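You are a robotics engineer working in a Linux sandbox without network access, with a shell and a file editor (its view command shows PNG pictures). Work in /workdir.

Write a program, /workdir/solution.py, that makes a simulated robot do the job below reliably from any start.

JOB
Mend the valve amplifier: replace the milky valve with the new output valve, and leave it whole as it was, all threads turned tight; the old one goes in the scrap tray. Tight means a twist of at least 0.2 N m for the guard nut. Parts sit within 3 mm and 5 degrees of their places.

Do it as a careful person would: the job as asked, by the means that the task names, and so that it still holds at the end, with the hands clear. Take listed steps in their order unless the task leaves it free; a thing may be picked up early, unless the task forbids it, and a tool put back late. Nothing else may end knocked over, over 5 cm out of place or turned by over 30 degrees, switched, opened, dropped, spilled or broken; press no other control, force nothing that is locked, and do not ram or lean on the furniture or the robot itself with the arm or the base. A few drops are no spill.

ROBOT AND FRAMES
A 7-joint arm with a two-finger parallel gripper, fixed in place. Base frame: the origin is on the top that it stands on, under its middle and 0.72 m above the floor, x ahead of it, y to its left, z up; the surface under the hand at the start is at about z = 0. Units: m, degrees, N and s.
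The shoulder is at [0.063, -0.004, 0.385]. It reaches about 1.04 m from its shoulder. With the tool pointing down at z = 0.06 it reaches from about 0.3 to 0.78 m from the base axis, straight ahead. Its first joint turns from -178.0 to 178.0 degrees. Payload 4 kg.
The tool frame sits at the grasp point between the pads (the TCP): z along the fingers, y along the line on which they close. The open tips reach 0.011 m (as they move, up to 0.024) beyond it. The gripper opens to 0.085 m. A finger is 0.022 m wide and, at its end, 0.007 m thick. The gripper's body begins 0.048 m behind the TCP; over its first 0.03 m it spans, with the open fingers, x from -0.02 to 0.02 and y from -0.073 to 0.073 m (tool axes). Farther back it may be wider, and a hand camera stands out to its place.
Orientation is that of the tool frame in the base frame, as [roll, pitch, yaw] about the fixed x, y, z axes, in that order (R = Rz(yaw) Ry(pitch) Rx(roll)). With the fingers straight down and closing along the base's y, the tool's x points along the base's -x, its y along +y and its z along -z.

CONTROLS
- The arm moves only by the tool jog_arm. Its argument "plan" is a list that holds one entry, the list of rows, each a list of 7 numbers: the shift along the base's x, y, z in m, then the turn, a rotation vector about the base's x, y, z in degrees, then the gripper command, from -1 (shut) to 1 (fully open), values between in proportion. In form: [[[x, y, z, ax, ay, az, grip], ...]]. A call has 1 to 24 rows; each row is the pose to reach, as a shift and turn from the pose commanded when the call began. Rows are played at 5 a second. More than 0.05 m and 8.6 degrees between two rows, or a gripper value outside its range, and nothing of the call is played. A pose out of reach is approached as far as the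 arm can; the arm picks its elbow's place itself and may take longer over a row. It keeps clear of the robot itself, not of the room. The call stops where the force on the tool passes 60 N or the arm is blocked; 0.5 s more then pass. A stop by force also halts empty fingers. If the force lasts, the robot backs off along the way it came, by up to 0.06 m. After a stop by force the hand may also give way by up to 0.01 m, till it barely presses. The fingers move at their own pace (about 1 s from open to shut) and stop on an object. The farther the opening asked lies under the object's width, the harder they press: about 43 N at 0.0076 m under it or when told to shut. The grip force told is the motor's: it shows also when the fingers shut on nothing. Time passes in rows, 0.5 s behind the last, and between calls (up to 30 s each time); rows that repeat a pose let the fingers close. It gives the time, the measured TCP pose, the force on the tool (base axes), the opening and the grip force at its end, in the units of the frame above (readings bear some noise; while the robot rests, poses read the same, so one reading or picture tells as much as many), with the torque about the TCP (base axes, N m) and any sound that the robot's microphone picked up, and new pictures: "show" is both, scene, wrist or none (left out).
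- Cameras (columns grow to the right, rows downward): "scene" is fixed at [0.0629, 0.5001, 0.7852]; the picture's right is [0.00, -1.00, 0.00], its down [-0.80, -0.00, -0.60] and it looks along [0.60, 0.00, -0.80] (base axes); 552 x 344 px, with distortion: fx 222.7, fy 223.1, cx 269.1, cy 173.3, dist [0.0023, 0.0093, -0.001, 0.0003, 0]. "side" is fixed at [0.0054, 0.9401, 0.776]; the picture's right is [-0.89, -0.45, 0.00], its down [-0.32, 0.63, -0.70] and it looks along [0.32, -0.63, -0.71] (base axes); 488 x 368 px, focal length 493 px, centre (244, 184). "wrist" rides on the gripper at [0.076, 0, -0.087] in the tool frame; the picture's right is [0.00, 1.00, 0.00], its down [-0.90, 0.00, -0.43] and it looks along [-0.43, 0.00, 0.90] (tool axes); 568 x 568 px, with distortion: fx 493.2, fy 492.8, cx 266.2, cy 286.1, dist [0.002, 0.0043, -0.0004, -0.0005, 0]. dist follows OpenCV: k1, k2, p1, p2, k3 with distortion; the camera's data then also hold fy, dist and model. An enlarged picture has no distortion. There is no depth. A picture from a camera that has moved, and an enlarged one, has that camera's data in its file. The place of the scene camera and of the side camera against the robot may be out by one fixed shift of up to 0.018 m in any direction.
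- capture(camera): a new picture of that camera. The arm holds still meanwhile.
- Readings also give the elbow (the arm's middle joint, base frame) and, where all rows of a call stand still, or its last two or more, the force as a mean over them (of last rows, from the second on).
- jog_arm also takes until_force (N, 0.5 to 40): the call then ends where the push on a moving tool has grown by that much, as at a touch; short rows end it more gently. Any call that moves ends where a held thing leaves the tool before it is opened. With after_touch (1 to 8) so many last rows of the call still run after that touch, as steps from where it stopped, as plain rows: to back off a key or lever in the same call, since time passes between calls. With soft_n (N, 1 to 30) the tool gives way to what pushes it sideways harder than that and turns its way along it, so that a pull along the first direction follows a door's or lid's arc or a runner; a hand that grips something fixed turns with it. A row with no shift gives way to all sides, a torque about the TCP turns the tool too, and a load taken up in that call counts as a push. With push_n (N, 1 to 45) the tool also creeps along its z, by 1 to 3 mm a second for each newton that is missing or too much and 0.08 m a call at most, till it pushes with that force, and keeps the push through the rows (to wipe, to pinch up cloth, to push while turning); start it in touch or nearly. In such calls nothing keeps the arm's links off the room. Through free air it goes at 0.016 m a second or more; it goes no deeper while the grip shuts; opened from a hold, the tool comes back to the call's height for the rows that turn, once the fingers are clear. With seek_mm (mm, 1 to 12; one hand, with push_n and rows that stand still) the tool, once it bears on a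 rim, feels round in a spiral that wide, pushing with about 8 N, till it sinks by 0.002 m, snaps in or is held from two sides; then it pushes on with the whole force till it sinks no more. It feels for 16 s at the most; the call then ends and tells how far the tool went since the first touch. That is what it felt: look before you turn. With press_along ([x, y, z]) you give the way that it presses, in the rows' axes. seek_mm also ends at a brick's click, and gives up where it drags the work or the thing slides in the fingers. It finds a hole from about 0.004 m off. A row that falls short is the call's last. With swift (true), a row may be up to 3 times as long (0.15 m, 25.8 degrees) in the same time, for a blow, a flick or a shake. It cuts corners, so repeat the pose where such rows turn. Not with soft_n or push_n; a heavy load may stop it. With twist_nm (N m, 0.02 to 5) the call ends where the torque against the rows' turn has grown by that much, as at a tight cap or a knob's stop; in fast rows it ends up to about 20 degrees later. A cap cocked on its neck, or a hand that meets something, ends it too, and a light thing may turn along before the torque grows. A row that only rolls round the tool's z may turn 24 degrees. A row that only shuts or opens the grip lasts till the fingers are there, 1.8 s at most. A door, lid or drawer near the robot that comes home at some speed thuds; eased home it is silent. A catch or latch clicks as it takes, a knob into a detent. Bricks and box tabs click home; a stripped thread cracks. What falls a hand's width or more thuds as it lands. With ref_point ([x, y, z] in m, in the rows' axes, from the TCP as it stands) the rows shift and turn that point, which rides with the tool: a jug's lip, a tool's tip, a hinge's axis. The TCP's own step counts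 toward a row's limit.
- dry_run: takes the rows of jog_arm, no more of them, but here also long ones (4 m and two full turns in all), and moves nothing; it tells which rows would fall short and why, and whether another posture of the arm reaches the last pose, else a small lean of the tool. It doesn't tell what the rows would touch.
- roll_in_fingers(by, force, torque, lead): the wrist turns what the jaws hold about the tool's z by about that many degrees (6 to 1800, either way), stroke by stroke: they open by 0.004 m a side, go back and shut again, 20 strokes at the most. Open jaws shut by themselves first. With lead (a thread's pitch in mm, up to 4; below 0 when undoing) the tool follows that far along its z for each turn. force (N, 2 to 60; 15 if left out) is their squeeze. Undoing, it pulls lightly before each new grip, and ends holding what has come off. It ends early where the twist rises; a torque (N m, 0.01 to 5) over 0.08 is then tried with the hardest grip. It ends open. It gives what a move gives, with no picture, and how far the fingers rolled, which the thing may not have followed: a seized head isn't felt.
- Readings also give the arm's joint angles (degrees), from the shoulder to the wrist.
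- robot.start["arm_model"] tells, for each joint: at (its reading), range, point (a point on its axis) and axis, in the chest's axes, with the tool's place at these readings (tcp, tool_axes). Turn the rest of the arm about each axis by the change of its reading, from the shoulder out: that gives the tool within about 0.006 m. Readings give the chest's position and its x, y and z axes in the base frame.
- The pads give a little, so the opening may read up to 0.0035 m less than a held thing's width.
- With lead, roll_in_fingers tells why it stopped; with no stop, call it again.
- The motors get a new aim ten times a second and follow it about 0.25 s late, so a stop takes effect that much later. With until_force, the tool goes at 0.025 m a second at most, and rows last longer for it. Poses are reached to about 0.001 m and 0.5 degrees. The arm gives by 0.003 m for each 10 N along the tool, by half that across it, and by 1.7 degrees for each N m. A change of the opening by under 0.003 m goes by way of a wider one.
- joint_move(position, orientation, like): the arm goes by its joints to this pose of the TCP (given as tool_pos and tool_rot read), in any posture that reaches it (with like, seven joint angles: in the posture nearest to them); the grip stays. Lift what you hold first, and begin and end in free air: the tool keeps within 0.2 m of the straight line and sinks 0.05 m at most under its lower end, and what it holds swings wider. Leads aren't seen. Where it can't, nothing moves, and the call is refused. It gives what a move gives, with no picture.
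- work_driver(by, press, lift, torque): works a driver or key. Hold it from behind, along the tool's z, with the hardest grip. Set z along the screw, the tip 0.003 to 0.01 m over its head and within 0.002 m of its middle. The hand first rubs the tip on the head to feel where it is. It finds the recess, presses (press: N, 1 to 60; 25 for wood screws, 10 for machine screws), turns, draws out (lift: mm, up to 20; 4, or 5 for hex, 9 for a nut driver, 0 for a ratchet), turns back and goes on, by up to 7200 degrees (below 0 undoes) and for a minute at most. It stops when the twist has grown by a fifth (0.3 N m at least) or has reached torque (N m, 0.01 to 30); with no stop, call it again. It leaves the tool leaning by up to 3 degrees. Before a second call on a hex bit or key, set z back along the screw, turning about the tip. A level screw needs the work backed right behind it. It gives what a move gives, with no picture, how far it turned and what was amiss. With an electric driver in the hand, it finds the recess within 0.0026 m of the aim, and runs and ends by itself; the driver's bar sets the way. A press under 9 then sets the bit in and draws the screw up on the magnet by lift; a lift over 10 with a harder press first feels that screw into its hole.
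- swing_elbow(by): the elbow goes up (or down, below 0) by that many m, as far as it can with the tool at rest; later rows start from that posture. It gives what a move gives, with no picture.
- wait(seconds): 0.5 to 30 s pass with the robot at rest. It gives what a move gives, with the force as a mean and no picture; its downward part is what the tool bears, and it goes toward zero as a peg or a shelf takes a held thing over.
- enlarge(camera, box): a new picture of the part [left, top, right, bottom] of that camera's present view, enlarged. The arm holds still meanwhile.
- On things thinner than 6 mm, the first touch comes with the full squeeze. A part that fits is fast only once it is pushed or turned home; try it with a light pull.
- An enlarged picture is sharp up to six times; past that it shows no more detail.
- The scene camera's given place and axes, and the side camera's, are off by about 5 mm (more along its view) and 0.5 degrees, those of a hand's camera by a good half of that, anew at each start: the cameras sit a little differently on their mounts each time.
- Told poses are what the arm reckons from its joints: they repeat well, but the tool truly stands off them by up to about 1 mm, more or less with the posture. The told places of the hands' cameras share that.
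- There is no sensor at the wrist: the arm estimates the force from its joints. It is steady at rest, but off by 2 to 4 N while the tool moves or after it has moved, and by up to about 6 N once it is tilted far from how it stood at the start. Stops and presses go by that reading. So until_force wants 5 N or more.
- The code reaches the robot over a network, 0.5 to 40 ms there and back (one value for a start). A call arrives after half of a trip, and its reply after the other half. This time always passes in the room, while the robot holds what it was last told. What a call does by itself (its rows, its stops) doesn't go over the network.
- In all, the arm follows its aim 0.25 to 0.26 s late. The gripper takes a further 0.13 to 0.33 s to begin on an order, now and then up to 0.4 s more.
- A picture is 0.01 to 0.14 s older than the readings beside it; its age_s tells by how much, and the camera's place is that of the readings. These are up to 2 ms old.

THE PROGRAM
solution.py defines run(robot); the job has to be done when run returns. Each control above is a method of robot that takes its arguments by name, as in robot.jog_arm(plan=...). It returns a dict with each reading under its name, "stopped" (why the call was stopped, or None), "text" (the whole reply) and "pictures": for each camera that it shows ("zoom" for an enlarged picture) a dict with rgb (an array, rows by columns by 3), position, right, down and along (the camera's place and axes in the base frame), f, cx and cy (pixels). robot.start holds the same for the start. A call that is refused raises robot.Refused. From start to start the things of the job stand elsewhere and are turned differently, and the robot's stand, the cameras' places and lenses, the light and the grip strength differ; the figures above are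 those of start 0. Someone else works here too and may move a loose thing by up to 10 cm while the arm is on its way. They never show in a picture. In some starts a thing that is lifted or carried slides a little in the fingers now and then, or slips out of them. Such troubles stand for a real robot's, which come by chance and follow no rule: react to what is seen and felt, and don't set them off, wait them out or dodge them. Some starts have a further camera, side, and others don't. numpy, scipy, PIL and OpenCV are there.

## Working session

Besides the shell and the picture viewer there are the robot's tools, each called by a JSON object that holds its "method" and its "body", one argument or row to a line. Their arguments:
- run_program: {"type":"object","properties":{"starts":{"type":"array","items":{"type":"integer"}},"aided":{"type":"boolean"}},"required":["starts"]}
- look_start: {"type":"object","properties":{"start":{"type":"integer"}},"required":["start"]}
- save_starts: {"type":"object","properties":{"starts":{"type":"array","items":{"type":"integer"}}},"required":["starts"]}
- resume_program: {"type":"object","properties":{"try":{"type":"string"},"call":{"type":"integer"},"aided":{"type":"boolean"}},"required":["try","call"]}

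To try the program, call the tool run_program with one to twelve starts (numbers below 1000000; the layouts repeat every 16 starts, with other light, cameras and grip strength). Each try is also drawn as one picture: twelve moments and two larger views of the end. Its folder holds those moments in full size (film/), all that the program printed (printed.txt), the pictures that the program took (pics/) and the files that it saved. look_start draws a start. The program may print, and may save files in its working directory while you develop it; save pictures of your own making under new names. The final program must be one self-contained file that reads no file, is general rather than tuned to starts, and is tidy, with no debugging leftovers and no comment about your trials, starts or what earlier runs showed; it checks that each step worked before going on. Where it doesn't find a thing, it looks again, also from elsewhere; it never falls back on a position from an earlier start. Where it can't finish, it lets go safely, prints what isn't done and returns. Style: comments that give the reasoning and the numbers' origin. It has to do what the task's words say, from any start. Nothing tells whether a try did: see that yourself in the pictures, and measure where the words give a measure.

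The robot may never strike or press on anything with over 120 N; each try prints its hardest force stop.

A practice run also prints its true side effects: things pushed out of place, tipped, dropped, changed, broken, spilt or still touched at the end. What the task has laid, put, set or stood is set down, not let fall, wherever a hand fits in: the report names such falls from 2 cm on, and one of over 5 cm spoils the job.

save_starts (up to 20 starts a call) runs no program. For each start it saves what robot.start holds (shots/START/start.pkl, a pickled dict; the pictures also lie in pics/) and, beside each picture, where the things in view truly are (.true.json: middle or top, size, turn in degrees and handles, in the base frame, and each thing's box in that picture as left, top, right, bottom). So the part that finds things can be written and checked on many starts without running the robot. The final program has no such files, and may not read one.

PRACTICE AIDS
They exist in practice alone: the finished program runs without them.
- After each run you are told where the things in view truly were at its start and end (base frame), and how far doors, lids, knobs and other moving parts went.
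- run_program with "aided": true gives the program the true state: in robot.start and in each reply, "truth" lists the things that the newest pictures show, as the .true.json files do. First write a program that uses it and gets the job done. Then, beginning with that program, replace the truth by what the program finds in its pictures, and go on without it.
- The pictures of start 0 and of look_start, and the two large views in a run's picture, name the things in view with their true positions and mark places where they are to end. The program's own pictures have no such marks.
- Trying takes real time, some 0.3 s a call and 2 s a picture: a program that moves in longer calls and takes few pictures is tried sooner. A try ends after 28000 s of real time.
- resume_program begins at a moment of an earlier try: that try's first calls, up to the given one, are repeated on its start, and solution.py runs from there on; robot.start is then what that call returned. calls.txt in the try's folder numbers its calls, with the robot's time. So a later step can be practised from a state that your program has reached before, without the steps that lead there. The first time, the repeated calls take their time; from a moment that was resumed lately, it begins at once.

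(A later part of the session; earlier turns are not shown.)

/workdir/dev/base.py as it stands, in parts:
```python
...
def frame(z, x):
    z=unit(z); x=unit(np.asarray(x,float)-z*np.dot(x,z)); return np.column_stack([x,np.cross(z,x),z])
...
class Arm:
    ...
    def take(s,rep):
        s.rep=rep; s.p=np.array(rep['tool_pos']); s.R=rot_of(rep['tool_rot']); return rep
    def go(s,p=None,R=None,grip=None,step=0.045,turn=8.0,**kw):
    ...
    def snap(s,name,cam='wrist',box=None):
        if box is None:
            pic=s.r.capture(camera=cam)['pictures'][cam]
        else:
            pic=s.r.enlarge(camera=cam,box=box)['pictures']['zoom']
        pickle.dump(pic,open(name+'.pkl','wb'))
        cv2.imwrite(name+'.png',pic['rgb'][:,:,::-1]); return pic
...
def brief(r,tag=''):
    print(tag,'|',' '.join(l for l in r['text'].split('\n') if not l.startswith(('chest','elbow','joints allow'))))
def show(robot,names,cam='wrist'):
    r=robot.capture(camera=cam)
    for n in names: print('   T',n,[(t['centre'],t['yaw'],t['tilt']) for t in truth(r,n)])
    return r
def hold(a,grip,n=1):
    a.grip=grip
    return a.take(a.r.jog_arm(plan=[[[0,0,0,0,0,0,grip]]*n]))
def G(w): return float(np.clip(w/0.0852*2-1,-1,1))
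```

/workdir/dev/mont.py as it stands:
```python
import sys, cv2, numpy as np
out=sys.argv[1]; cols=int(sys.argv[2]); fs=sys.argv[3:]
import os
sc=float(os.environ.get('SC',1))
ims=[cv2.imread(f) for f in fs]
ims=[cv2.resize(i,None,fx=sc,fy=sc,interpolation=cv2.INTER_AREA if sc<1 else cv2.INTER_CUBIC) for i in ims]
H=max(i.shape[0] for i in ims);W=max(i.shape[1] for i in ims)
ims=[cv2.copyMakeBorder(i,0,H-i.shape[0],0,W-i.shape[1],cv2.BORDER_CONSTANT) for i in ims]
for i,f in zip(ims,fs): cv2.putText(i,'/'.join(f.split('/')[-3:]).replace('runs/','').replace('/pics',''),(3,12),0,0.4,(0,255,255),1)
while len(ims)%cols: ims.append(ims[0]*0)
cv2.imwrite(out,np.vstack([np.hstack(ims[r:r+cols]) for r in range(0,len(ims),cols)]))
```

```bash
cd /workdir/runs/005_start0; cat printed.txt | cut -c1-420; cat calls.txt | tr '\n' ';'; ls -l --time-style=full-iso . ../004_start0 ../003_start0| grep "png\|solution"; python3 ../../dev/mont.py /tmp/m0.png 3 nut0.png nut1.png nonuts.png guard0.png guard1.png noguard.png
```

```text
roll | time: 74.6 tool_pos: [0.2904, 0.2851, 0.1933] tool_rot: [-179.9, 0.0, -90.0] ft_force: [-1.0, -0.9, 0.6] mean force: [-0.75, -0.86, 0.53] moment: [0.1, -0.16, 0.06] gripper_width: 0.0384 finger_force: 0.1 joint angles: [8.0, 46.9, -67.1, 117.4, 54.8, 55.5, 165.0] fingers rolled: -810.0 strokes: 6
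roll | time: 145.1 tool_pos: [0.2903, 0.2849, 0.1951] tool_rot: [-179.4, 0.3, -89.9] ft_force: [-0.3, 0.4, 1.1] mean force: [-0.28, 0.4, 1.12] moment: [0.02, -0.01, -0.03] gripper_width: 0.0384 finger_force: 0.2 joint angles: [7.0, 48.2, -69.7, 117.9, 56.9, 57.2, 162.8] fingers rolled: -720.0 strokes: 5
roll | time: 212.6 tool_pos: [0.2911, 0.2854, 0.2017] tool_rot: [180.0, 0.5, -90.2] ft_force: [0.6, 0.0, -0.2] moment: [0.05, 0.09, -0.05] gripper_width: 0.026 finger_force: 43.2 joint angles: [5.8, 48.7, -71.8, 117.1, 56.2, 58.9, 163.3] fingers rolled: -720.0 strokes: 5 stopped: it has come off its thread and is still held
STOP stopped in row 1: the force on the tool changed by as much as was asked; the commanded pose now lies on the row's line, as far along as the tool got
down | time: 219.5 tool_pos: [0.1501, 0.3292, 0.0243] tool_rot: [-179.7, 0.2, 179.8] ft_force: [0.8, -0.7, 1.2] moment: [0.02, 0.17, 0.14] gripper_width: 0.026 finger_force: 42.4 joint angles: [68.3, 51.9, -8.7, 125.9, 69.3, 7.6, 36.9] stopped in row 1: the force on the tool changed by as much as was asked; the commanded pose now lies on the row's line, as far along as the tool got
open | time: 220.6 tool_pos: [0.1501, 0.33, 0.0244] tool_rot: [-179.7, 0.2, 179.8] ft_force: [0.8, -0.9, 0.7] mean force: [0.63, -0.84, 0.7] moment: [0.02, 0.02, 0.11] gripper_width: 0.0424 finger_force: 0.0 joint angles: [68.1, 52.0, -9.1, 125.7, 69.1, 8.0, 37.1]
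   T guard nut [([0.29, 0.495, 0.172], -90.0, 0), ([0.15, 0.329, 0.007], -90.0, 0)]
roll | time: 299.5 tool_pos: [0.2904, 0.4962, 0.1946] tool_rot: [-179.4, 0.3, -100.2] ft_force: [-0.3, 0.3, 0.3] mean force: [-0.42, 0.39, 0.47] moment: [-0.07, -0.13, 0.02] gripper_width: 0.0388 finger_force: 0.2 joint angles: [37.5, 57.3, -56.6, 81.1, 49.9, 68.0, 159.3] fingers rolled: -800.0 strokes: 5
roll | time: 370.1 tool_pos: [0.291, 0.4956, 0.1967] tool_rot: [179.6, 0.9, -100.4] ft_force: [-0.7, -0.2, -1.7] mean force: [-0.54, -0.31, -1.77] moment: [-0.06, -0.04, 0.03] gripper_width: 0.0388 finger_force: 0.1 joint angles: [36.6, 56.9, -56.7, 81.4, 48.9, 67.1, 160.1] fingers rolled: -720.0 strokes: 5
roll | time: 438.4 tool_pos: [0.2906, 0.4948, 0.2046] tool_rot: [179.3, 1.0, -100.9] ft_force: [-1.3, -0.2, -1.1] moment: [-0.01, -0.21, 0.11] gripper_width: 0.026 finger_force: 42.9 joint angles: [36.2, 56.3, -57.1, 81.2, 48.1, 67.7, 160.1] fingers rolled: -720.0 strokes: 5 stopped: it has come off its thread and is still held
STOP stopped in row 1: the force on the tool changed by as much as was asked; the commanded pose now lies on the row's line, as far along as the tool got
down | time: 444.7 tool_pos: [0.1494, 0.4497, 0.0274] tool_rot: [180.0, 0.0, -179.6] ft_force: [-1.7, -1.3, -0.1] moment: [0.09, -0.19, 0.14] gripper_width: 0.026 finger_force: 43.2 joint angles: [62.8, 58.1, -24.3, 103.2, 46.0, 29.1, 62.0] stopped in row 1: the force on the tool changed by as much as was asked; the commanded pose now lies on the row's line, as far along as the tool got
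open | time: 446.1 tool_pos: [0.1494, 0.4497, 0.0273] tool_rot: [180.0, 0.0, 179.9] ft_force: [-2.0, -1.3, -0.6] mean force: [-1.95, -1.26, -0.5] moment: [0.13, -0.18, 0.08] gripper_width: 0.0428 finger_force: 0.0 joint angles: [62.9, 58.1, -24.2, 103.2, 45.9, 29.0, 61.6]
   T guard nut [([0.15, 0.449, 0.007], -94.0, 0), ([0.15, 0.329, 0.007], -90.0, 0)]
guard | time: 455.4 tool_pos: [0.2899, 0.3898, 0.1718] tool_rot: [179.9, -0.1, -90.1] ft_force: [-0.7, -0.2, 0.0] mean force: [-0.46, -0.41, 0.36] moment: [-0.12, -0.11, 0.08] gripper_width: 0.05 finger_force: 41.8 joint angles: [23.9, 54.1, -60.9, 102.0, 55.1, 59.6, 163.4]
lift | time: 457.6 tool_pos: [0.29, 0.3899, 0.2101] tool_rot: [179.9, -0.1, -90.1] ft_force: [-1.2, -1.1, -0.6] moment: [0.03, 0.0, -0.23] gripper_width: 0.05 finger_force: 42.5 joint angles: [22.5, 51.0, -64.2, 99.9, 51.1, 63.8, 166.2]
   T valve guard [([0.289, 0.39, 0.197], -90.0, 1)]
STOP stopped in row 1: the force on the tool changed by as much as was asked; the commanded pose now lies on the row's line, as far along as the tool got
down | time: 462.3 tool_pos: [0.0857, 0.3903, 0.0212] tool_rot: [180.0, 0.1, -90.2] ft_force: [-2.1, -0.9, 0.7] moment: [0.02, -0.39, 0.25] gripper_width: 0.05 finger_force: 42.2 joint angles: [58.8, 62.5, -40.1, 116.0, 78.6, 35.6, 113.7] stopped in row 1: the force on the tool changed by as much as was asked; the commanded pose now lies on the row's line, as far along as the tool got
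open | time: 463.6 tool_pos: [0.0857, 0.3903, 0.0212] tool_rot: [180.0, 0.1, -90.2] ft_force: [-2.2, -1.1, -0.1] mean force: [-2.22, -1.01, 0.15] moment: [0.07, -0.35, 0.21] gripper_width: 0.0724 finger_force: 0.1 joint angles: [58.8, 62.5, -40.1, 116.0, 78.7, 35.6, 113.7]
   T valve guard [([0.085, 0.39, 0.008], -90.0, 0)]
1 1.6 s jog_arm;2 2.5 s jog_arm;3 74.6 s roll_in_fingers;4 145.1 s roll_in_fingers;5 212.6 s roll_in_fingers;6 213.3 s jog_arm;7 213.3 s capture;8 216.4 s jog_arm;9 218.0 s jog_arm;10 219.5 s jog_arm;11 220.6 s jog_arm;12 222.4 s jog_arm;13 222.4 s capture;14 224.8 s jog_arm;15 225.7 s jog_arm;16 299.5 s roll_in_fingers;17 370.1 s roll_in_fingers;18 438.4 s roll_in_fingers;19 439.1 s jog_arm;20 439.2 s capture;21 441.8 s jog_arm;22 443.3 s jog_arm;23 444.7 s jog_arm;24 446.1 s jog_arm;25 447.8 s jog_arm;26 447.8 s capture;27 449.2 s jog_arm;28 449.2 s capture;29 452.4 s jog_arm;30 453.4 s jog_arm;31 455.4 s jog_arm;32 455.4 s capture;33 457.6 s jog_arm;34 457.7 s capture;35 457.7 s capture;36 459.3 s jog_arm;37 460.6 s jog_arm;38 462.3 s jog_arm;39 463.6 s jog_arm;40 465.4 s jog_arm;41 465.4 s capture;42 468.4 s jog_arm;43 468.4 s capture;-rw-r--r-- 1 agent agent 1268561 1970-01-01 00:00:00.000000000 +0000 film.png
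-rw-r--r-- 1 agent agent  389837 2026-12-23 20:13:27.456587911 +0000 guard0.png
-rw-r--r-- 1 agent agent  399693 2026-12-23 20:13:32.512588125 +0000 guard1.png
-rw-r--r-- 1 agent agent  415869 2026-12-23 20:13:51.220588914 +0000 noguard.png
-rw-r--r-- 1 agent agent  401408 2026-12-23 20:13:19.084587558 +0000 nonuts.png
-rw-r--r-- 1 agent agent  418790 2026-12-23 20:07:43.172573390 +0000 nut0.png
-rw-r--r-- 1 agent agent  407341 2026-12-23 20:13:05.060586967 +0000 nut1.png
-rw-r--r-- 1 agent agent    4159 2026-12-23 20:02:41.853073868 +0000 solution.py
-rw-r--r-- 1 agent agent 1038207 1970-01-01 00:00:00.000000000 +0000 film.png
-rw-r--r-- 1 agent agent  435902 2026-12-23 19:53:27.428537296 +0000 front.png
-rw-r--r-- 1 agent agent  383742 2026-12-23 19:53:28.440537339 +0000 frontz.png
-rw-r--r-- 1 agent agent  455483 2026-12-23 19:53:11.076536606 +0000 leaf.png
-rw-r--r-- 1 agent agent  451477 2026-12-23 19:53:12.348536660 +0000 leaf0.png
-rw-r--r-- 1 agent agent  462715 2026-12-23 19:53:13.356536703 +0000 leaf1.png
-rw-r--r-- 1 agent agent  457733 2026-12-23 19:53:14.236536740 +0000 leaf2.png
-rw-r--r-- 1 agent agent  457524 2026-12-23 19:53:15.000536772 +0000 leaf3.png
-rw-r--r-- 1 agent agent  399431 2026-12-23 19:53:21.644537052 +0000 new.png
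-rw-r--r-- 1 agent agent  373404 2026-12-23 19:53:22.668537095 +0000 newz.png
-rw-r--r-- 1 agent agent    3343 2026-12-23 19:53:06.677765021 +0000 solution.py
-rw-r--r-- 1 agent agent  397604 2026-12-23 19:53:17.552536880 +0000 top.png
-rw-r--r-- 1 agent agent  412108 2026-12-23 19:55:12.108541711 +0000 above.png
-rw-r--r-- 1 agent agent  401551 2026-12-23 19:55:14.416541809 +0000 at.png
-rw-r--r-- 1 agent agent 1001693 1970-01-01 00:00:00.000000000 +0000 film.png
-rw-r--r-- 1 agent agent  400871 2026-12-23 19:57:18.308547034 +0000 r0.png
-rw-r--r-- 1 agent agent  406849 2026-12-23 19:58:42.460550584 +0000 r1.png
-rw-r--r-- 1 agent agent  404088 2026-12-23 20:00:18.440554632 +0000 r2.png
-rw-r--r-- 1 agent agent  408552 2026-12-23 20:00:57.004556258 +0000 r3.png
-rw-r--r-- 1 agent agent    2954 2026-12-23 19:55:08.533356078 +0000 solution.py
```

View /tmp/m0.png

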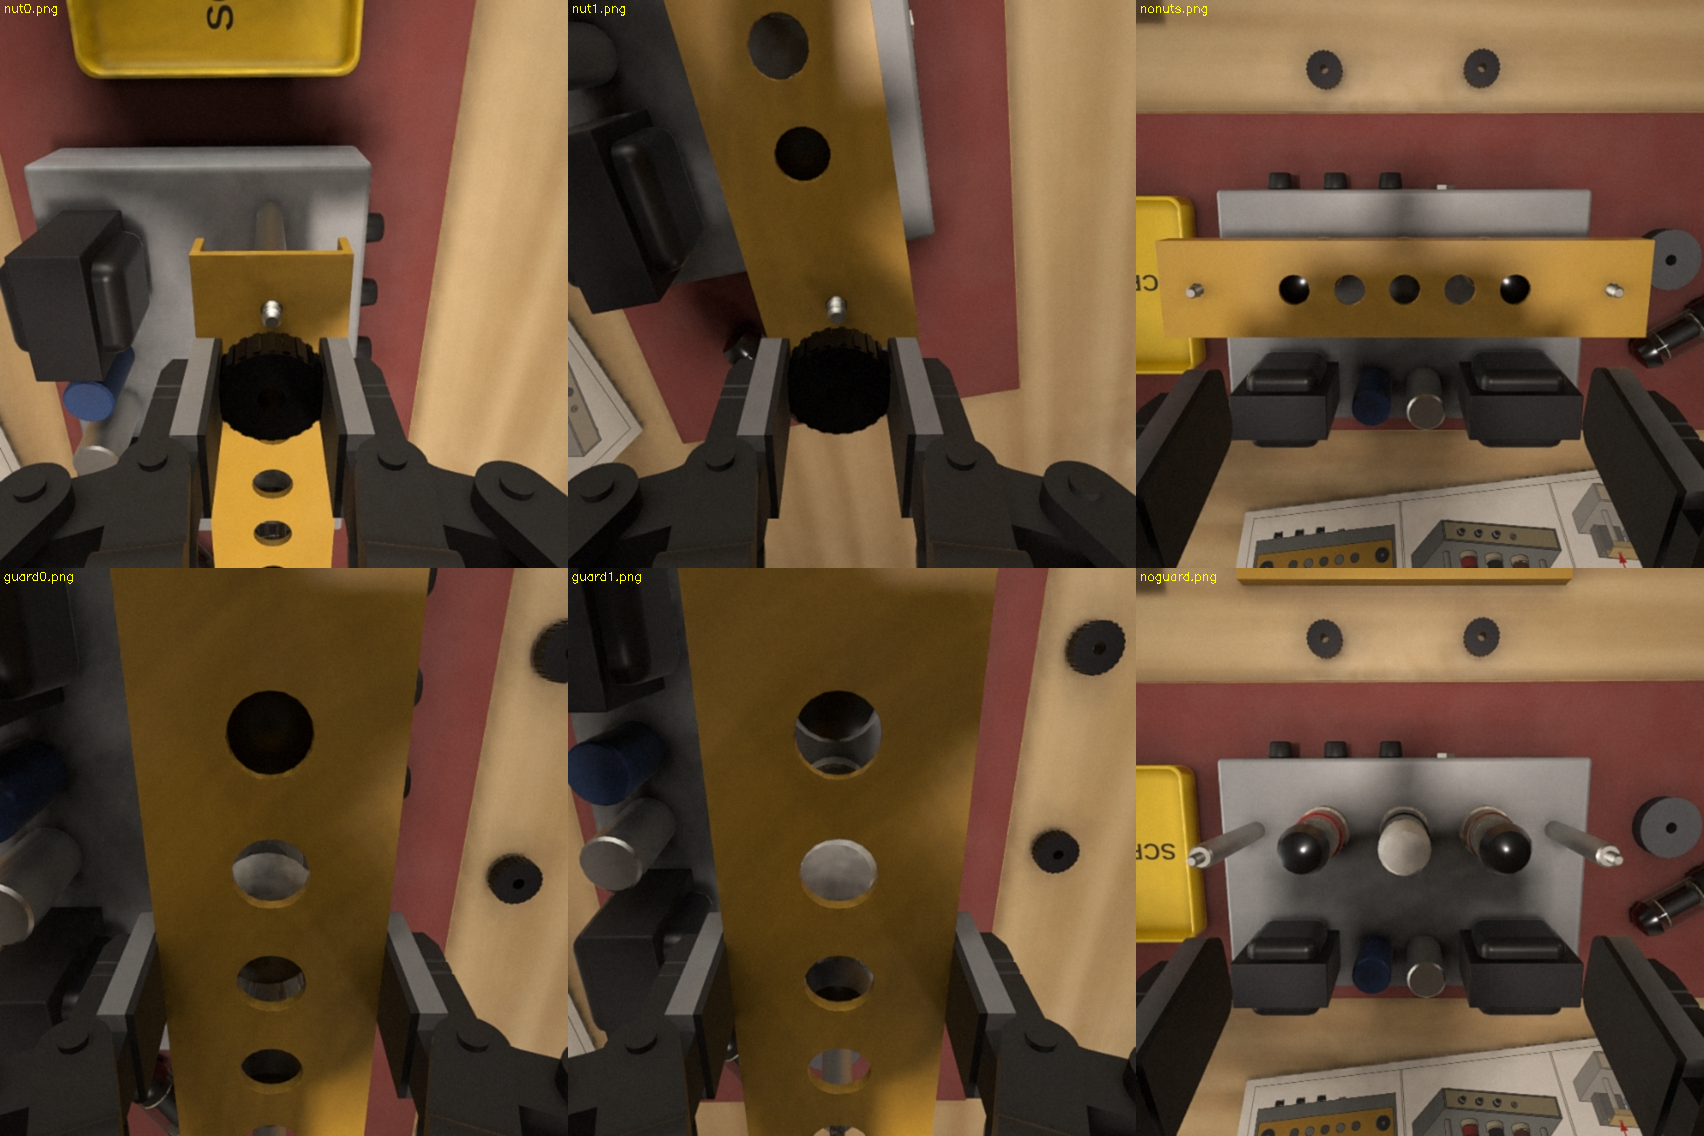

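```bash
cd /workdir; cat > dev/e4.py <<'E'
def spin(a,deg,dz=0,pre=None,post=None,step=23.0,**kw):
    n=int(np.ceil(abs(deg)/step)); ax=-a.R[:,2]
    rows=[]
    if pre is not None: a.grip=pre; rows.append([0,0,0,0,0,0,pre])
    rows+=[[0,0,dz*k/n,*map(float,ax*deg*k/n),a.grip] for k in range(1,n+1)]
    if post is not None: a.grip=post; rows.append(rows[-1][:6]+[post])
    return a.take(a.r.jog_arm(plan=[rows],**kw))
def run(robot):
    a=Arm(robot)
    R0=frame(-Z,[-1,0,0])
    for k,(y,py) in enumerate([(0.285,0.33),(0.495,0.45)]):
        n=np.array([0.29,y,0.191])
        brief(a.go(n+[0,0,0.04],R0,grip=G(0.036)))
        brief(spin(a,-150-a.rep['joint angles'][6]),'wind')
        Rs=frame(-Z,a.R[:,0])
        brief(a.go(n,Rs),'at')
        tot=0
        if k==0:
            brief(hold(a,-1),'shut')
            for i in range(8):
                brief(spin(a,3),'slow'); tot+=3
            brief(spin(a,-24,pre=G(0.036)),'back')
        for i in range(9):
            brief(spin(a,300,dz=0.00083,pre=-1),'turn'); tot+=300
            if tot>1700:
                p=a.p.copy(); f0=a.rep['ft_force'][2]
                brief(a.go(p+[0,0,0.004]),'pull')
                if a.rep['ft_force'][2]-f0>-5: break
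                a.go(p)
            brief(spin(a,-300,pre=G(0.036)),'back')
        print('total',tot)
        a.go(a.p+[0,0,0.02])
        brief(spin(a,90-a.rep['joint angles'][6]),'wind')
        a.go([0.15,py,a.p[2]],R0)
        a.go([0.15,py,0.035],R0)
        brief(a.go([0.15,py,0.015],R0,until_force=6),'down')
        brief(hold(a,0.0),'open')
        a.go([0.15,py,0.25],R0)
        show(robot,['guard nut'])
    R1=frame(-Z,[0,-1,0])
    a.go([0.29,0.39,0.22],R1,grip=0.7)
    a.go([0.29,0.39,0.172],R1)
    brief(hold(a,-1),'guard')
    brief(a.go([0.29,0.39,0.21],R1,step=0.005),'lift')
    a.go([0.085,0.39,0.21],R1)
    a.go([0.085,0.39,0.035],R1)
    brief(a.go([0.085,0.39,0.01],R1,until_force=6),'down')
    brief(hold(a,0.7),'open')
    a.go([0.085,0.39,0.25],R1)
    a.go([0.29,0.39,0.22],R1,grip=G(0.05))
    a.snap('v0')
    a.go([0.29,0.39,0.14],R1)
    brief(hold(a,G(0.025)),'valve')
    a.snap('v1')
    for i in range(8):
        brief(a.go(a.p+[0,0,0.003]),'pull')
    a.go([0.29,0.39,0.27],R1)
    show(robot,['milky valve'])
    a.snap('v2')
    a.snap('v3','side',box=[180,80,330,230])
E
cat dev/base.py dev/e4.py > solution.py
```

```text
(no output)
```

{"method": "run_program", "body": {
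  "starts": [0],
  "aided": true
}}

```text
start 0: the program ran to its end; ended at 242 s after 98 calls; force stops 0; side effects: mend blown is still touched; picture: runs/006_start0/film.png
truly, at the start (base frame, m): valve guard middle [0.29, 0.39, 0.158], turned -90.0 degrees; rectifier valve middle [0.29, 0.446, 0.111], turned -90.0 degrees; new output valve middle [0.381, 0.635, 0.025], turned 28.0 degrees; red driver valve middle [0.29, 0.334, 0.111], turned -90.0 degrees; guard nut middle [0.29, 0.495, 0.172], turned -90.0 degrees; guard nut middle [0.29, 0.285, 0.172], turned -90.0 degrees; milky valve middle [0.29, 0.39, 0.111], turned -90.0 degrees; scrap tray inside top [0.315, 0.168, 0.013], turned -90.0 degrees; boom microphone middle [0.58, 0.08, 0.287], turned 90.0 degrees; valve amplifier middle [0.319, 0.39, 0.092], turned -90.0 degrees; amplifier leaflet middle [0.599, 0.465, 0.133], turned -82.0 degrees; red work board middle [0.315, 0.39, 0.013], turned -90.0 degrees; scrap tray middle [0.315, 0.168, 0.023], turned -90.0 degrees
truly, at the end (base frame, m): valve guard middle [0.086, 0.39, 0.008], turned -90.0 degrees; rectifier valve middle [0.29, 0.445, 0.111], turned -90.0 degrees; new output valve middle [0.353, 0.618, 0.025], turned -145.0 degrees; red driver valve middle [0.29, 0.333, 0.111], turned -90.0 degrees; guard nut middle [0.149, 0.451, 0.007], turned 67.0 degrees; guard nut middle [0.15, 0.329, 0.007], turned 144.0 degrees; milky valve middle [0.289, 0.389, 0.24], turned -90.0 degrees; scrap tray inside top [0.315, 0.168, 0.013], turned -90.0 degrees; valve amplifier middle [0.319, 0.39, 0.092], turned -90.0 degrees; red work board middle [0.315, 0.39, 0.013], turned -90.0 degrees; scrap tray middle [0.315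, 0.168, 0.023], turned -90.0 degrees; amplifier leaflet middle [0.599, 0.465, 0.133], turned -82.0 degrees; boom microphone middle [0.58, 0.08, 0.287], turned 90.0 degrees
0859, 0.39, 0.0218] tool_rot: [-179.9, 0.1, -89.9] ft_force: [-0.2, -1.1, 1.1] mean force: [-0.38, -1.07, 1.0] moment: [0.09, 0.02, 0.02] gripper_width: 0.0724 finger_force: 0.1 joint angles: [59.3, 62.1, -39.3, 116.0, 77.9, 35.0, 114.4]
valve | time: 233.6 tool_pos: [0.291, 0.3902, 0.1401] tool_rot: [180.0, 0.0, -89.8] ft_force: [-1.3, -1.3, 1.6] mean force: [-0.34, -0.92, 1.1] moment: [0.09, 0.11, 0.08] gripper_width: 0.0288 finger_force: 12.9 joint angles: [25.5, 56.4, -57.3, 103.0, 58.0, 55.7, 161.9]
pull | time: 234.4 tool_pos: [0.2909, 0.3901, 0.1402] tool_rot: [180.0, 0.1, -89.8] ft_force: [0.1, 0.5, -6.8] moment: [0.15, 0.08, 0.06] gripper_width: 0.0288 finger_force: 13.4 joint angles: [25.4, 56.3, -57.3, 103.2, 58.1, 55.5, 161.8]
pull | time: 235.1 tool_pos: [0.2911, 0.3901, 0.1426] tool_rot: [180.0, 0.1, -89.8] ft_force: [0.0, 0.2, -9.0] moment: [0.2, 0.09, 0.0] gripper_width: 0.0284 finger_force: 12.9 joint angles: [25.3, 56.1, -57.5, 103.2, 57.8, 55.8, 161.9]
pull | time: 235.8 tool_pos: [0.2908, 0.3903, 0.1502] tool_rot: [180.0, 0.0, -89.8] ft_force: [-1.4, -2.5, -0.2] moment: [0.03, 0.19, -0.08] gripper_width: 0.0284 finger_force: 13.3 joint angles: [25.1, 55.5, -58.2, 102.7, 56.9, 56.8, 162.6] heard: pop
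pull | time: 236.7 tool_pos: [0.2913, 0.3906, 0.1518] tool_rot: [-179.9, 0.0, -89.8] ft_force: [0.3, -1.5, -1.0] moment: [0.17, 0.23, 0.01] gripper_width: 0.0284 finger_force: 13.0 joint angles: [25.0, 55.3, -58.3, 102.7, 56.8, 56.9, 162.7]
pull | time: 237.5 tool_pos: [0.2913, 0.3906, 0.1547] tool_rot: [-179.9, 0.0, -89.9] ft_force: [-0.4, -1.2, -1.5] moment: [0.18, 0.01, -0.09] gripper_width: 0.0284 finger_force: 13.2 joint angles: [24.9, 55.1, -58.6, 102.6, 56.4, 57.2, 162.9]
pull | time: 238.2 tool_pos: [0.2913, 0.3903, 0.1578] tool_rot: [180.0, 0.0, -89.9] ft_force: [-0.3, -1.0, -0.5] moment: [0.25, 0.13, 0.04] gripper_width: 0.0284 finger_force: 13.3 joint angles: [24.8, 54.8, -58.9, 102.5, 56.1, 57.5, 163.1]
pull | time: 239.0 tool_pos: [0.291, 0.3901, 0.1609] tool_rot: [-179.9, 0.0, -89.8] ft_force: [-0.3, -1.2, -0.5] moment: [0.21, 0.13, -0.08] gripper_width: 0.0284 finger_force: 13.2 joint angles: [24.6, 54.5, -59.1, 102.4, 55.8, 57.8, 163.3]
pull | time: 239.7 tool_pos: [0.2914, 0.3901, 0.1637] tool_rot: [-179.9, 0.0, -89.8] ft_force: [-0.5, -0.7, -0.7] moment: [0.12, 0.05, -0.1] gripper_width: 0.0284 finger_force: 13.9 joint angles: [24.5, 54.3, -59.4, 102.3, 55.5, 58.1, 163.6]
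   T milky valve [([0.289, 0.389, 0.24], -90.0, 0)]
```

```bash
cd /workdir/runs/006_start0; sed -e 's/tool_//g; s/ft_force/F/; s/gripper_width/w/; s/finger_force/g/; s/joint angles/q/; s/mean force: \[[^]]*\]//' printed.txt | cut -c1-260
```

```text
 | time: 1.7 pos: [0.2899, 0.2842, 0.2314] rot: [-179.9, -0.2, -179.9] F: [-0.8, 0.6, 0.5] moment: [-0.07, -0.06, 0.1] w: 0.0368 g: 0.0 q: [44.6, 22.3, -8.0, 116.0, 4.5, 42.1, 124.7]
wind | time: 6.2 pos: [0.2901, 0.2852, 0.2313] rot: [179.8, -0.2, -94.8] F: [-1.2, 0.6, 0.1] moment: [-0.1, -0.12, 0.05] w: 0.0368 g: 0.1 q: [103.1, 57.5, 94.8, 117.8, -58.7, 79.3, -81.8]
at | time: 6.9 pos: [0.2905, 0.2844, 0.1905] rot: [179.9, 0.3, -94.7] F: [0.1, 0.0, -0.8] moment: [-0.09, -0.02, 0.24] w: 0.0368 g: 0.1 q: [101.1, 60.4, 89.6, 121.0, -64.5, 75.2, -78.3]
shut | time: 8.2 pos: [0.29, 0.2847, 0.1905] rot: [179.8, 0.3, -94.6] F: [-1.1, -0.1, 0.5]  moment: [-0.02, 0.07, 0.21] w: 0.0256 g: 42.8 q: [101.2, 60.4, 89.6, 120.9, -64.4, 75.3, -78.4]
slow | time: 9.0 pos: [0.29, 0.2847, 0.1905] rot: [179.8, 0.3, -91.6] F: [-0.8, 0.0, 0.7] moment: [-0.03, -0.01, 0.08] w: 0.0256 g: 43.1 q: [101.1, 60.5, 89.7, 120.9, -64.5, 75.4, -75.3]
slow | time: 9.7 pos: [0.29, 0.2847, 0.1906] rot: [179.8, 0.3, -88.9] F: [-0.3, -0.3, 0.6] moment: [-0.05, -0.03, 0.11] w: 0.0256 g: 43.2 q: [101.1, 60.0, 89.2, 120.9, -64.2, 74.8, -72.8]
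slow | time: 10.5 pos: [0.2901, 0.2847, 0.1906] rot: [179.8, 0.3, -85.8] F: [-0.1, -0.7, 1.1] moment: [0.02, -0.13, 0.09] w: 0.0256 g: 42.9 q: [101.0, 59.6, 88.7, 120.9, -64.0, 74.3, -70.1]
slow | time: 11.2 pos: [0.2901, 0.2847, 0.1906] rot: [179.8, 0.3, -82.7] F: [-1.2, -0.3, 0.1] moment: [0.01, -0.19, 0.05] w: 0.0256 g: 42.0 q: [101.0, 59.0, 88.2, 120.8, -63.7, 73.6, -67.3]
slow | time: 11.9 pos: [0.2901, 0.2847, 0.1906] rot: [179.8, 0.3, -79.9] F: [-1.0, -1.4, 0.5] moment: [0.11, -0.16, 0.09] w: 0.0256 g: 42.6 q: [100.9, 58.6, 87.7, 120.8, -63.4, 73.1, -64.8]
slow | time: 12.7 pos: [0.2901, 0.2847, 0.1906] rot: [179.8, 0.3, -76.9] F: [0.2, -0.8, 0.3] moment: [0.02, 0.02, -0.08] w: 0.0256 g: 43.4 q: [100.9, 58.1, 87.2, 120.8, -63.1, 72.5, -62.1]
slow | time: 13.4 pos: [0.2901, 0.2847, 0.1906] rot: [179.8, 0.3, -73.7] F: [0.1, 0.5, 0.4] moment: [-0.22, 0.12, 0.0] w: 0.0256 g: 42.5 q: [100.8, 57.8, 86.8, 120.8, -62.9, 72.1, -59.1]
slow | time: 14.2 pos: [0.2902, 0.2847, 0.1906] rot: [179.8, 0.3, -70.7] F: [-1.0, 1.3, 0.7] moment: [-0.12, -0.16, 0.03] w: 0.0256 g: 42.5 q: [100.8, 57.3, 86.3, 120.7, -62.6, 71.5, -56.4]
back | time: 15.7 pos: [0.29, 0.2851, 0.1909] rot: [-179.9, 0.2, -94.9] F: [-1.8, -0.3, -1.2] moment: [0.07, -0.32, -0.06] w: 0.0364 g: 0.0 q: [101.5, 61.1, 90.4, 121.0, -64.8, 75.9, -78.5]
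turn | time: 20.9 pos: [0.2903, 0.2847, 0.1915] rot: [179.7, 0.4, -154.6] F: [-1.5, 3.5, 1.5] moment: [-0.26, -0.12, -0.05] w: 0.024 g: 42.7 q: [6.1, 50.9, -72.3, 118.0, 59.4, 59.3, 96.0]
back | time: 26.4 pos: [0.2897, 0.2846, 0.1917] rot: [-179.7, 0.1, -94.6] F: [-0.4, -0.5, -0.4] moment: [0.14, 0.12, 0.06] w: 0.036 g: 0.1 q: [99.6, 48.9, 77.4, 121.0, -57.0, 61.0, -86.6]
turn | time: 31.6 pos: [0.2893, 0.2843, 0.1925] rot: [179.7, 0.6, -154.3] F: [-4.9, 2.4, 0.7] moment: [0.11, 0.09, 0.06] w: 0.0256 g: 43.5 q: [6.0, 50.9, -72.8, 118.2, 59.6, 59.6, 95.7]
back | time: 37.1 pos: [0.2898, 0.2841, 0.1926] rot: [-179.1, 0.4, -94.9] F: [-0.1, -0.1, -0.5] moment: [-0.06, 0.02, 0.05] w: 0.036 g: 0.1 q: [100.0, 48.4, 77.4, 121.6, -57.2, 60.0, -86.7]
turn | time: 42.3 pos: [0.2897, 0.2847, 0.1932] rot: [179.6, 1.2, -154.4] F: [-1.7, 0.0, 0.4] moment: [0.49, -0.02, -0.07] w: 0.0256 g: 42.6 q: [4.9, 54.0, -76.8, 118.7, 62.8, 63.1, 92.6]
back | time: 47.4 pos: [0.2899, 0.2843, 0.1936] rot: [-179.0, 0.9, -94.8] F: [-2.2, -1.0, 0.4] moment: [0.05, -0.33, 0.09] w: 0.0364 g: 0.0 q: [100.4, 48.9, 78.6, 122.0, -58.2, 60.7, -85.5]
turn | time: 52.6 pos: [0.29, 0.2847, 0.1941] rot: [179.5, 1.3, -154.5] F: [-2.6, 2.6, -0.4] moment: [0.37, -0.02, -0.01] w: 0.024 g: 42.6 q: [6.5, 48.2, -70.2, 118.7, 58.1, 56.5, 97.2]
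back | time: 57.7 pos: [0.2905, 0.2842, 0.1943] rot: [-178.5, 0.8, -94.9] F: [-0.5, 0.3, 0.5] moment: [-0.14, -0.03, 0.03] w: 0.036 g: 0.1 q: [99.8, 46.2, 75.5, 122.0, -55.9, 57.2, -88.2]
turn | time: 62.8 pos: [0.2892, 0.2844, 0.1951] rot: [179.5, 1.9, -154.2] F: [-3.6, 0.8, -0.1] moment: [0.19, 0.16, 0.05] w: 0.0252 g: 42.9 q: [5.1, 52.1, -75.5, 119.3, 62.3, 61.1, 93.0]
back | time: 67.8 pos: [0.2897, 0.2846, 0.1956] rot: [-178.2, 1.7, -95.0] F: [-1.5, -0.9, 0.4] moment: [0.14, -0.16, 0.13] w: 0.0356 g: 0.1 q: [98.7, 42.5, 71.6, 122.8, -53.8, 52.8, -90.5]
turn | time: 73.0 pos: [0.2899, 0.2845, 0.1956] rot: [179.0, 2.4, -154.4] F: [-2.6, 2.6, -0.8] moment: [0.1, -0.02, 0.03] w: 0.026 g: 42.8 q: [6.4, 46.6, -69.3, 119.9, 58.3, 54.3, 97.0]
pull | time: 73.8 pos: [0.2899, 0.2845, 0.1956] rot: [179.0, 2.4, -154.4] F: [-1.4, 4.6, -11.0] moment: [0.15, -0.11, 0.01] w: 0.026 g: 42.8 q: [6.4, 46.6, -69.3, 119.9, 58.2, 54.3, 97.1]
back | time: 80.1 pos: [0.29, 0.2841, 0.2001] rot: [-178.1, 1.7, -94.8] F: [-1.1, -0.8, 0.7] moment: [-0.15, -0.23, 0.16] w: 0.0364 g: 0.1 q: [98.9, 41.8, 72.0, 122.6, -52.9, 52.9, -90.9]
turn | time: 85.4 pos: [0.2898, 0.2843, 0.2015] rot: [179.2, 2.8, -154.7] F: [-1.9, 0.0, 2.2] moment: [0.18, 0.05, 0.01] w: 0.024 g: 43.2 q: [6.3, 45.6, -69.6, 119.8, 57.4, 54.5, 97.2]
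pull | time: 86.1 pos: [0.2898, 0.2843, 0.2015] rot: [179.2, 2.8, -154.7] F: [-0.8, 4.0, -8.2] moment: [0.18, -0.06, 0.02] w: 0.024 g: 43.2 q: [6.4, 45.5, -69.5, 119.8, 57.4, 54.5, 97.1]
back | time: 92.3 pos: [0.2896, 0.2839, 0.205] rot: [-177.7, 1.8, -94.8] F: [0.0, -1.0, 0.2] moment: [0.23, 0.14, 0.11] w: 0.036 g: 0.0 q: [102.1, 46.2, 79.3, 122.8, -56.5, 58.6, -87.0]
turn | time: 97.5 pos: [0.2897, 0.2837, 0.2059] rot: [179.5, 2.7, -154.7] F: [-3.3, -1.9, -0.2] moment: [0.09, -0.11, 0.12] w: 0.0256 g: 42.5 q: [4.3, 50.8, -76.9, 119.4, 61.5, 61.8, 92.8]
pull | time: 98.4 pos: [0.29, 0.2837, 0.2091] rot: [179.4, 2.9, -154.7] F: [-1.5, -0.6, -1.1] moment: [-0.01, -0.28, -0.02] w: 0.0256 g: 43.1 q: [4.0, 50.4, -77.3, 119.3, 61.0, 61.9, 93.1]
total 2424
wind | time: 100.6 pos: [0.2898, 0.2843, 0.2292] rot: [179.4, 2.9, -159.9] F: [-0.2, -0.8, 0.4] moment: [0.07, -0.07, 0.07] w: 0.0256 g: 42.8 q: [3.2, 47.7, -78.6, 117.7, 57.1, 63.1, 90.9]
STOP stopped in row 1: the force on the tool changed by as much as was asked; the commanded pose now lies on the row's line, as far along as the tool got
down | time: 104.5 pos: [0.1501, 0.3297, 0.0326] rot: [179.8, -0.1, 179.9] F: [-1.2, -0.3, 1.3] moment: [0.04, -0.07, 0.16] w: 0.0256 g: 42.7 q: [43.8, 61.9, -43.8, 125.5, 89.0, 37.5, 23.2] stopped in row 1: the force on the tool changed by as much as was aske
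open | time: 105.7 pos: [0.15, 0.3297, 0.0326] rot: [179.8, -0.1, 179.9] F: [-1.4, -0.3, 1.3]  moment: [0.03, -0.05, 0.11] w: 0.0424 g: 0.2 q: [43.8, 61.9, -43.8, 125.5, 89.0, 37.5, 23.2]
   T guard nut [([0.29, 0.495, 0.172], -90.0, 0), ([0.15, 0.329, 0.007], 144.0, 0)]
 | time: 109.0 pos: [0.2895, 0.4949, 0.231] rot: [-179.6, 0.0, 180.0] F: [-1.8, -0.1, 0.6] moment: [-0.14, -0.3, 0.04] w: 0.0364 g: 0.0 q: [35.9, 57.1, -63.0, 78.0, 50.7, 75.3, 79.6]
wind | time: 112.7 pos: [0.2898, 0.4955, 0.2314] rot: [179.7, -0.4, -49.7] F: [-1.2, 1.0, 0.1] moment: [-0.13, -0.09, -0.04] w: 0.0364 g: 0.1 q: [96.3, 53.9, 63.4, 80.8, -48.0, 75.0, -80.1]
at | time: 114.2 pos: [0.29, 0.4942, 0.1922] rot: [-180.0, -0.1, -49.5] F: [-0.9, -0.3, 0.3] moment: [0.08, -0.05, 0.01] w: 0.0364 g: 0.1 q: [95.7, 56.2, 60.6, 83.8, -50.4, 69.8, -77.9]
turn | time: 119.9 pos: [0.2903, 0.4948, 0.1929] rot: [-179.9, 0.4, -109.4] F: [1.6, -3.1, 2.3] moment: [0.17, -0.06, 0.07] w: 0.0256 g: 42.8 q: [32.4, 68.5, -76.9, 81.2, 66.8, 81.0, 141.4]
back | time: 126.0 pos: [0.2897, 0.4939, 0.1924] rot: [-179.4, -0.2, -49.3] F: [0.4, -0.8, 0.1] moment: [0.05, 0.11, -0.07] w: 0.0356 g: 0.1 q: [98.9, 60.4, 69.6, 84.7, -57.4, 74.6, -73.4]
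turn | time: 131.4 pos: [0.2902, 0.4942, 0.1923] rot: [-179.8, 0.8, -109.2] F: [-1.6, 1.3, -0.2] moment: [0.02, -0.08, 0.12] w: 0.024 g: 42.7 q: [32.5, 66.7, -74.1, 81.8, 64.8, 78.3, 142.1]
back | time: 137.3 pos: [0.2899, 0.4938, 0.193] rot: [-179.1, 0.0, -49.6] F: [0.0, -1.1, -0.2] moment: [0.14, 0.12, 0.07] w: 0.036 g: 0.1 q: [99.1, 60.2, 69.6, 85.1, -57.6, 74.1, -73.4]
turn | time: 143.0 pos: [0.2902, 0.4938, 0.1932] rot: [-179.8, 0.6, -109.4] F: [-3.6, 0.4, -0.8] moment: [-0.08, -0.13, 0.06] w: 0.0252 g: 42.9 q: [32.9, 65.6, -72.3, 81.6, 63.1, 77.3, 142.8]
back | time: 148.3 pos: [0.2904, 0.4945, 0.1934] rot: [-178.9, 0.1, -49.8] F: [-0.7, -0.4, 1.3] moment: [0.16, -0.06, 0.11] w: 0.036 g: 0.0 q: [96.0, 55.2, 60.0, 85.1, -50.0, 67.9, -78.1]
turn | time: 154.1 pos: [0.2902, 0.4941, 0.1938] rot: [179.9, 1.1, -109.6] F: [-1.7, -1.0, 0.3] moment: [0.19, 0.09, 0.02] w: 0.0256 g: 42.8 q: [33.0, 63.7, -69.6, 82.2, 60.8, 74.6, 143.7]
back | time: 159.4 pos: [0.2902, 0.4949, 0.1944] rot: [-178.6, 0.7, -49.9] F: [-1.0, -0.8, 0.0] moment: [-0.01, -0.09, 0.23] w: 0.0364 g: 0.0 q: [96.5, 55.5, 61.4, 85.6, -51.7, 68.4, -76.8]
turn | time: 165.1 pos: [0.2904, 0.4939, 0.1949] rot: [179.7, 1.5, -109.5] F: [-2.1, 0.0, 0.0] moment: [0.01, 0.16, -0.02] w: 0.024 g: 42.6 q: [31.6, 67.1, -75.6, 82.6, 65.7, 78.4, 141.3]
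back | time: 170.4 pos: [0.2903, 0.4945, 0.1955] rot: [-178.4, 1.1, -49.9] F: [-0.5, 0.3, -0.3] moment: [-0.16, -0.02, 0.13] w: 0.036 g: 0.1 q: [98.1, 57.6, 66.3, 86.1, -55.8, 71.1, -74.1]
turn | time: 176.2 pos: [0.2904, 0.494, 0.1955] rot: [179.5, 1.9, -109.5] F: [-1.9, -0.6, 0.7] moment: [-0.12, -0.05, 0.0] w: 0.0252 g: 42.8 q: [32.2, 63.5, -70.1, 83.2, 61.1, 73.7, 143.5]
pull | time: 176.9 pos: [0.2904, 0.494, 0.1955] rot: [179.5, 1.9, -109.5] F: [-0.9, 1.7, -9.2] moment: [-0.1, -0.09, 0.01] w: 0.0252 g: 43.1 q: [32.3, 63.4, -70.0, 83.2, 61.0, 73.6, 143.5]
back | time: 183.4 pos: [0.2903, 0.4947, 0.1998] rot: [-178.6, 1.3, -49.9] F: [0.1, 0.8, -1.0] moment: [-0.13, -0.03, 0.14] w: 0.036 g: 0.0 q: [95.6, 53.9, 59.5, 85.7, -50.1, 67.5, -77.6]
turn | time: 188.9 pos: [0.2906, 0.4941, 0.201] rot: [179.3, 2.0, -109.2] F: [-2.0, -0.6, 1.0] moment: [-0.07, -0.12, 0.12] w: 0.026 g: 43.0 q: [30.6, 69.5, -80.6, 82.7, 69.1, 81.9, 140.3]
pull | time: 189.7 pos: [0.2906, 0.4941, 0.201] rot: [179.3, 1.9, -109.3] F: [-1.3, 1.9, -8.7] moment: [-0.01, -0.15, 0.14] w: 0.026 g: 43.0 q: [30.7, 69.3, -80.4, 82.7, 68.9, 81.7, 140.3]
back | time: 196.7 pos: [0.2901, 0.4938, 0.205] rot: [-178.3, 1.7, -49.6] F: [-0.6, -0.9, 0.7] moment: [0.13, -0.07, 0.14] w: 0.0356 g: 0.0 q: [94.3, 51.6, 56.0, 86.0, -47.2, 65.5, -78.8]
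turn | time: 202.2 pos: [0.2911, 0.4938, 0.2059] rot: [179.2, 2.4, -109.7] F: [0.1, -0.9, 0.9] moment: [-0.2, -0.17, 0.02] w: 0.024 g: 42.6 q: [30.5, 67.9, -79.3, 83.0, 67.6, 80.5, 140.2]
pull | time: 202.9 pos: [0.2906, 0.4939, 0.2094] rot: [179.2, 2.4, -109.6] F: [-0.7, 0.8, 0.2] moment: [-0.3, -0.14, 0.0] w: 0.024 g: 43.1 q: [30.4, 67.6, -79.4, 82.9, 67.2, 80.6, 140.6]
total 2400
wind | time: 205.0 pos: [0.2909, 0.4938, 0.2299] rot: [177.6, 0.6, -161.0] F: [0.4, -0.4, 0.8] moment: [-0.1, 0.13, -0.12] w: 0.024 g: 42.9 q: [40.5, 47.8, -44.4, 81.8, 34.8, 62.1, 108.7]
STOP stopped in row 1: the force on the tool changed by as much as was asked; the commanded pose now lies on the row's line, as far along as the tool got
down | time: 209.0 pos: [0.1501, 0.4512, 0.0334] rot: [179.8, 0.0, 180.0] F: [0.2, 1.1, -0.1] moment: [-0.23, 0.06, 0.07] w: 0.024 g: 43.6 q: [62.4, 57.5, -24.8, 103.1, 45.4, 29.7, 62.3] stopped in row 1: the force on the tool changed by as much as was asked; 
open | time: 210.4 pos: [0.1501, 0.4512, 0.0333] rot: [179.9, 0.0, 180.0] F: [-0.1, 0.8, -0.3]  moment: [-0.25, -0.02, 0.07] w: 0.0432 g: 0.1 q: [62.4, 57.5, -24.8, 103.1, 45.4, 29.7, 62.3]
   T guard nut [([0.149, 0.451, 0.007], 67.0, 0), ([0.15, 0.329, 0.007], 144.0, 0)]
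guard | time: 218.6 pos: [0.2898, 0.3896, 0.1728] rot: [-179.6, -0.2, -89.8] F: [1.5, -0.6, 1.1]  moment: [-0.11, -0.11, 0.08] w: 0.05 g: 42.1 q: [24.5, 53.4, -60.1, 102.1, 54.7, 59.2, 163.7]
lift | time: 220.7 pos: [0.2893, 0.3904, 0.2097] rot: [179.6, -0.2, -90.3] F: [0.1, -1.2, -1.1] moment: [0.2, -0.07, -0.12] w: 0.05 g: 42.2 q: [22.9, 50.7, -63.4, 99.7, 50.3, 63.5, 166.7]
STOP stopped in row 1: the force on the tool changed by as much as was asked; the commanded pose now lies on the row's line, as far along as the tool got
down | time: 225.1 pos: [0.086, 0.39, 0.0218] rot: [-179.9, 0.0, -89.9] F: [-0.7, -1.6, 0.8] moment: [0.3, -0.04, 0.07] w: 0.05 g: 41.5 q: [59.3, 62.1, -39.4, 116.0, 77.9, 35.1, 114.5] stopped in row 1: the force on the tool changed by as much as was asked; th
open | time: 226.4 pos: [0.0859, 0.39, 0.0218] rot: [-179.9, 0.1, -89.9] F: [-0.2, -1.1, 1.1]  moment: [0.09, 0.02, 0.02] w: 0.0724 g: 0.1 q: [59.3, 62.1, -39.3, 116.0, 77.9, 35.0, 114.4]
valve | time: 233.6 pos: [0.291, 0.3902, 0.1401] rot: [180.0, 0.0, -89.8] F: [-1.3, -1.3, 1.6]  moment: [0.09, 0.11, 0.08] w: 0.0288 g: 12.9 q: [25.5, 56.4, -57.3, 103.0, 58.0, 55.7, 161.9]
pull | time: 234.4 pos: [0.2909, 0.3901, 0.1402] rot: [180.0, 0.1, -89.8] F: [0.1, 0.5, -6.8] moment: [0.15, 0.08, 0.06] w: 0.0288 g: 13.4 q: [25.4, 56.3, -57.3, 103.2, 58.1, 55.5, 161.8]
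pull | time: 235.1 pos: [0.2911, 0.3901, 0.1426] rot: [180.0, 0.1, -89.8] F: [0.0, 0.2, -9.0] moment: [0.2, 0.09, 0.0] w: 0.0284 g: 12.9 q: [25.3, 56.1, -57.5, 103.2, 57.8, 55.8, 161.9]
pull | time: 235.8 pos: [0.2908, 0.3903, 0.1502] rot: [180.0, 0.0, -89.8] F: [-1.4, -2.5, -0.2] moment: [0.03, 0.19, -0.08] w: 0.0284 g: 13.3 q: [25.1, 55.5, -58.2, 102.7, 56.9, 56.8, 162.6] heard: pop
pull | time: 236.7 pos: [0.2913, 0.3906, 0.1518] rot: [-179.9, 0.0, -89.8] F: [0.3, -1.5, -1.0] moment: [0.17, 0.23, 0.01] w: 0.0284 g: 13.0 q: [25.0, 55.3, -58.3, 102.7, 56.8, 56.9, 162.7]
pull | time: 237.5 pos: [0.2913, 0.3906, 0.1547] rot: [-179.9, 0.0, -89.9] F: [-0.4, -1.2, -1.5] moment: [0.18, 0.01, -0.09] w: 0.0284 g: 13.2 q: [24.9, 55.1, -58.6, 102.6, 56.4, 57.2, 162.9]
pull | time: 238.2 pos: [0.2913, 0.3903, 0.1578] rot: [180.0, 0.0, -89.9] F: [-0.3, -1.0, -0.5] moment: [0.25, 0.13, 0.04] w: 0.0284 g: 13.3 q: [24.8, 54.8, -58.9, 102.5, 56.1, 57.5, 163.1]
pull | time: 239.0 pos: [0.291, 0.3901, 0.1609] rot: [-179.9, 0.0, -89.8] F: [-0.3, -1.2, -0.5] moment: [0.21, 0.13, -0.08] w: 0.0284 g: 13.2 q: [24.6, 54.5, -59.1, 102.4, 55.8, 57.8, 163.3]
pull | time: 239.7 pos: [0.2914, 0.3901, 0.1637] rot: [-179.9, 0.0, -89.8] F: [-0.5, -0.7, -0.7] moment: [0.12, 0.05, -0.1] w: 0.0284 g: 13.9 q: [24.5, 54.3, -59.4, 102.3, 55.5, 58.1, 163.6]
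   T milky valve [([0.289, 0.389, 0.24], -90.0, 0)]
```

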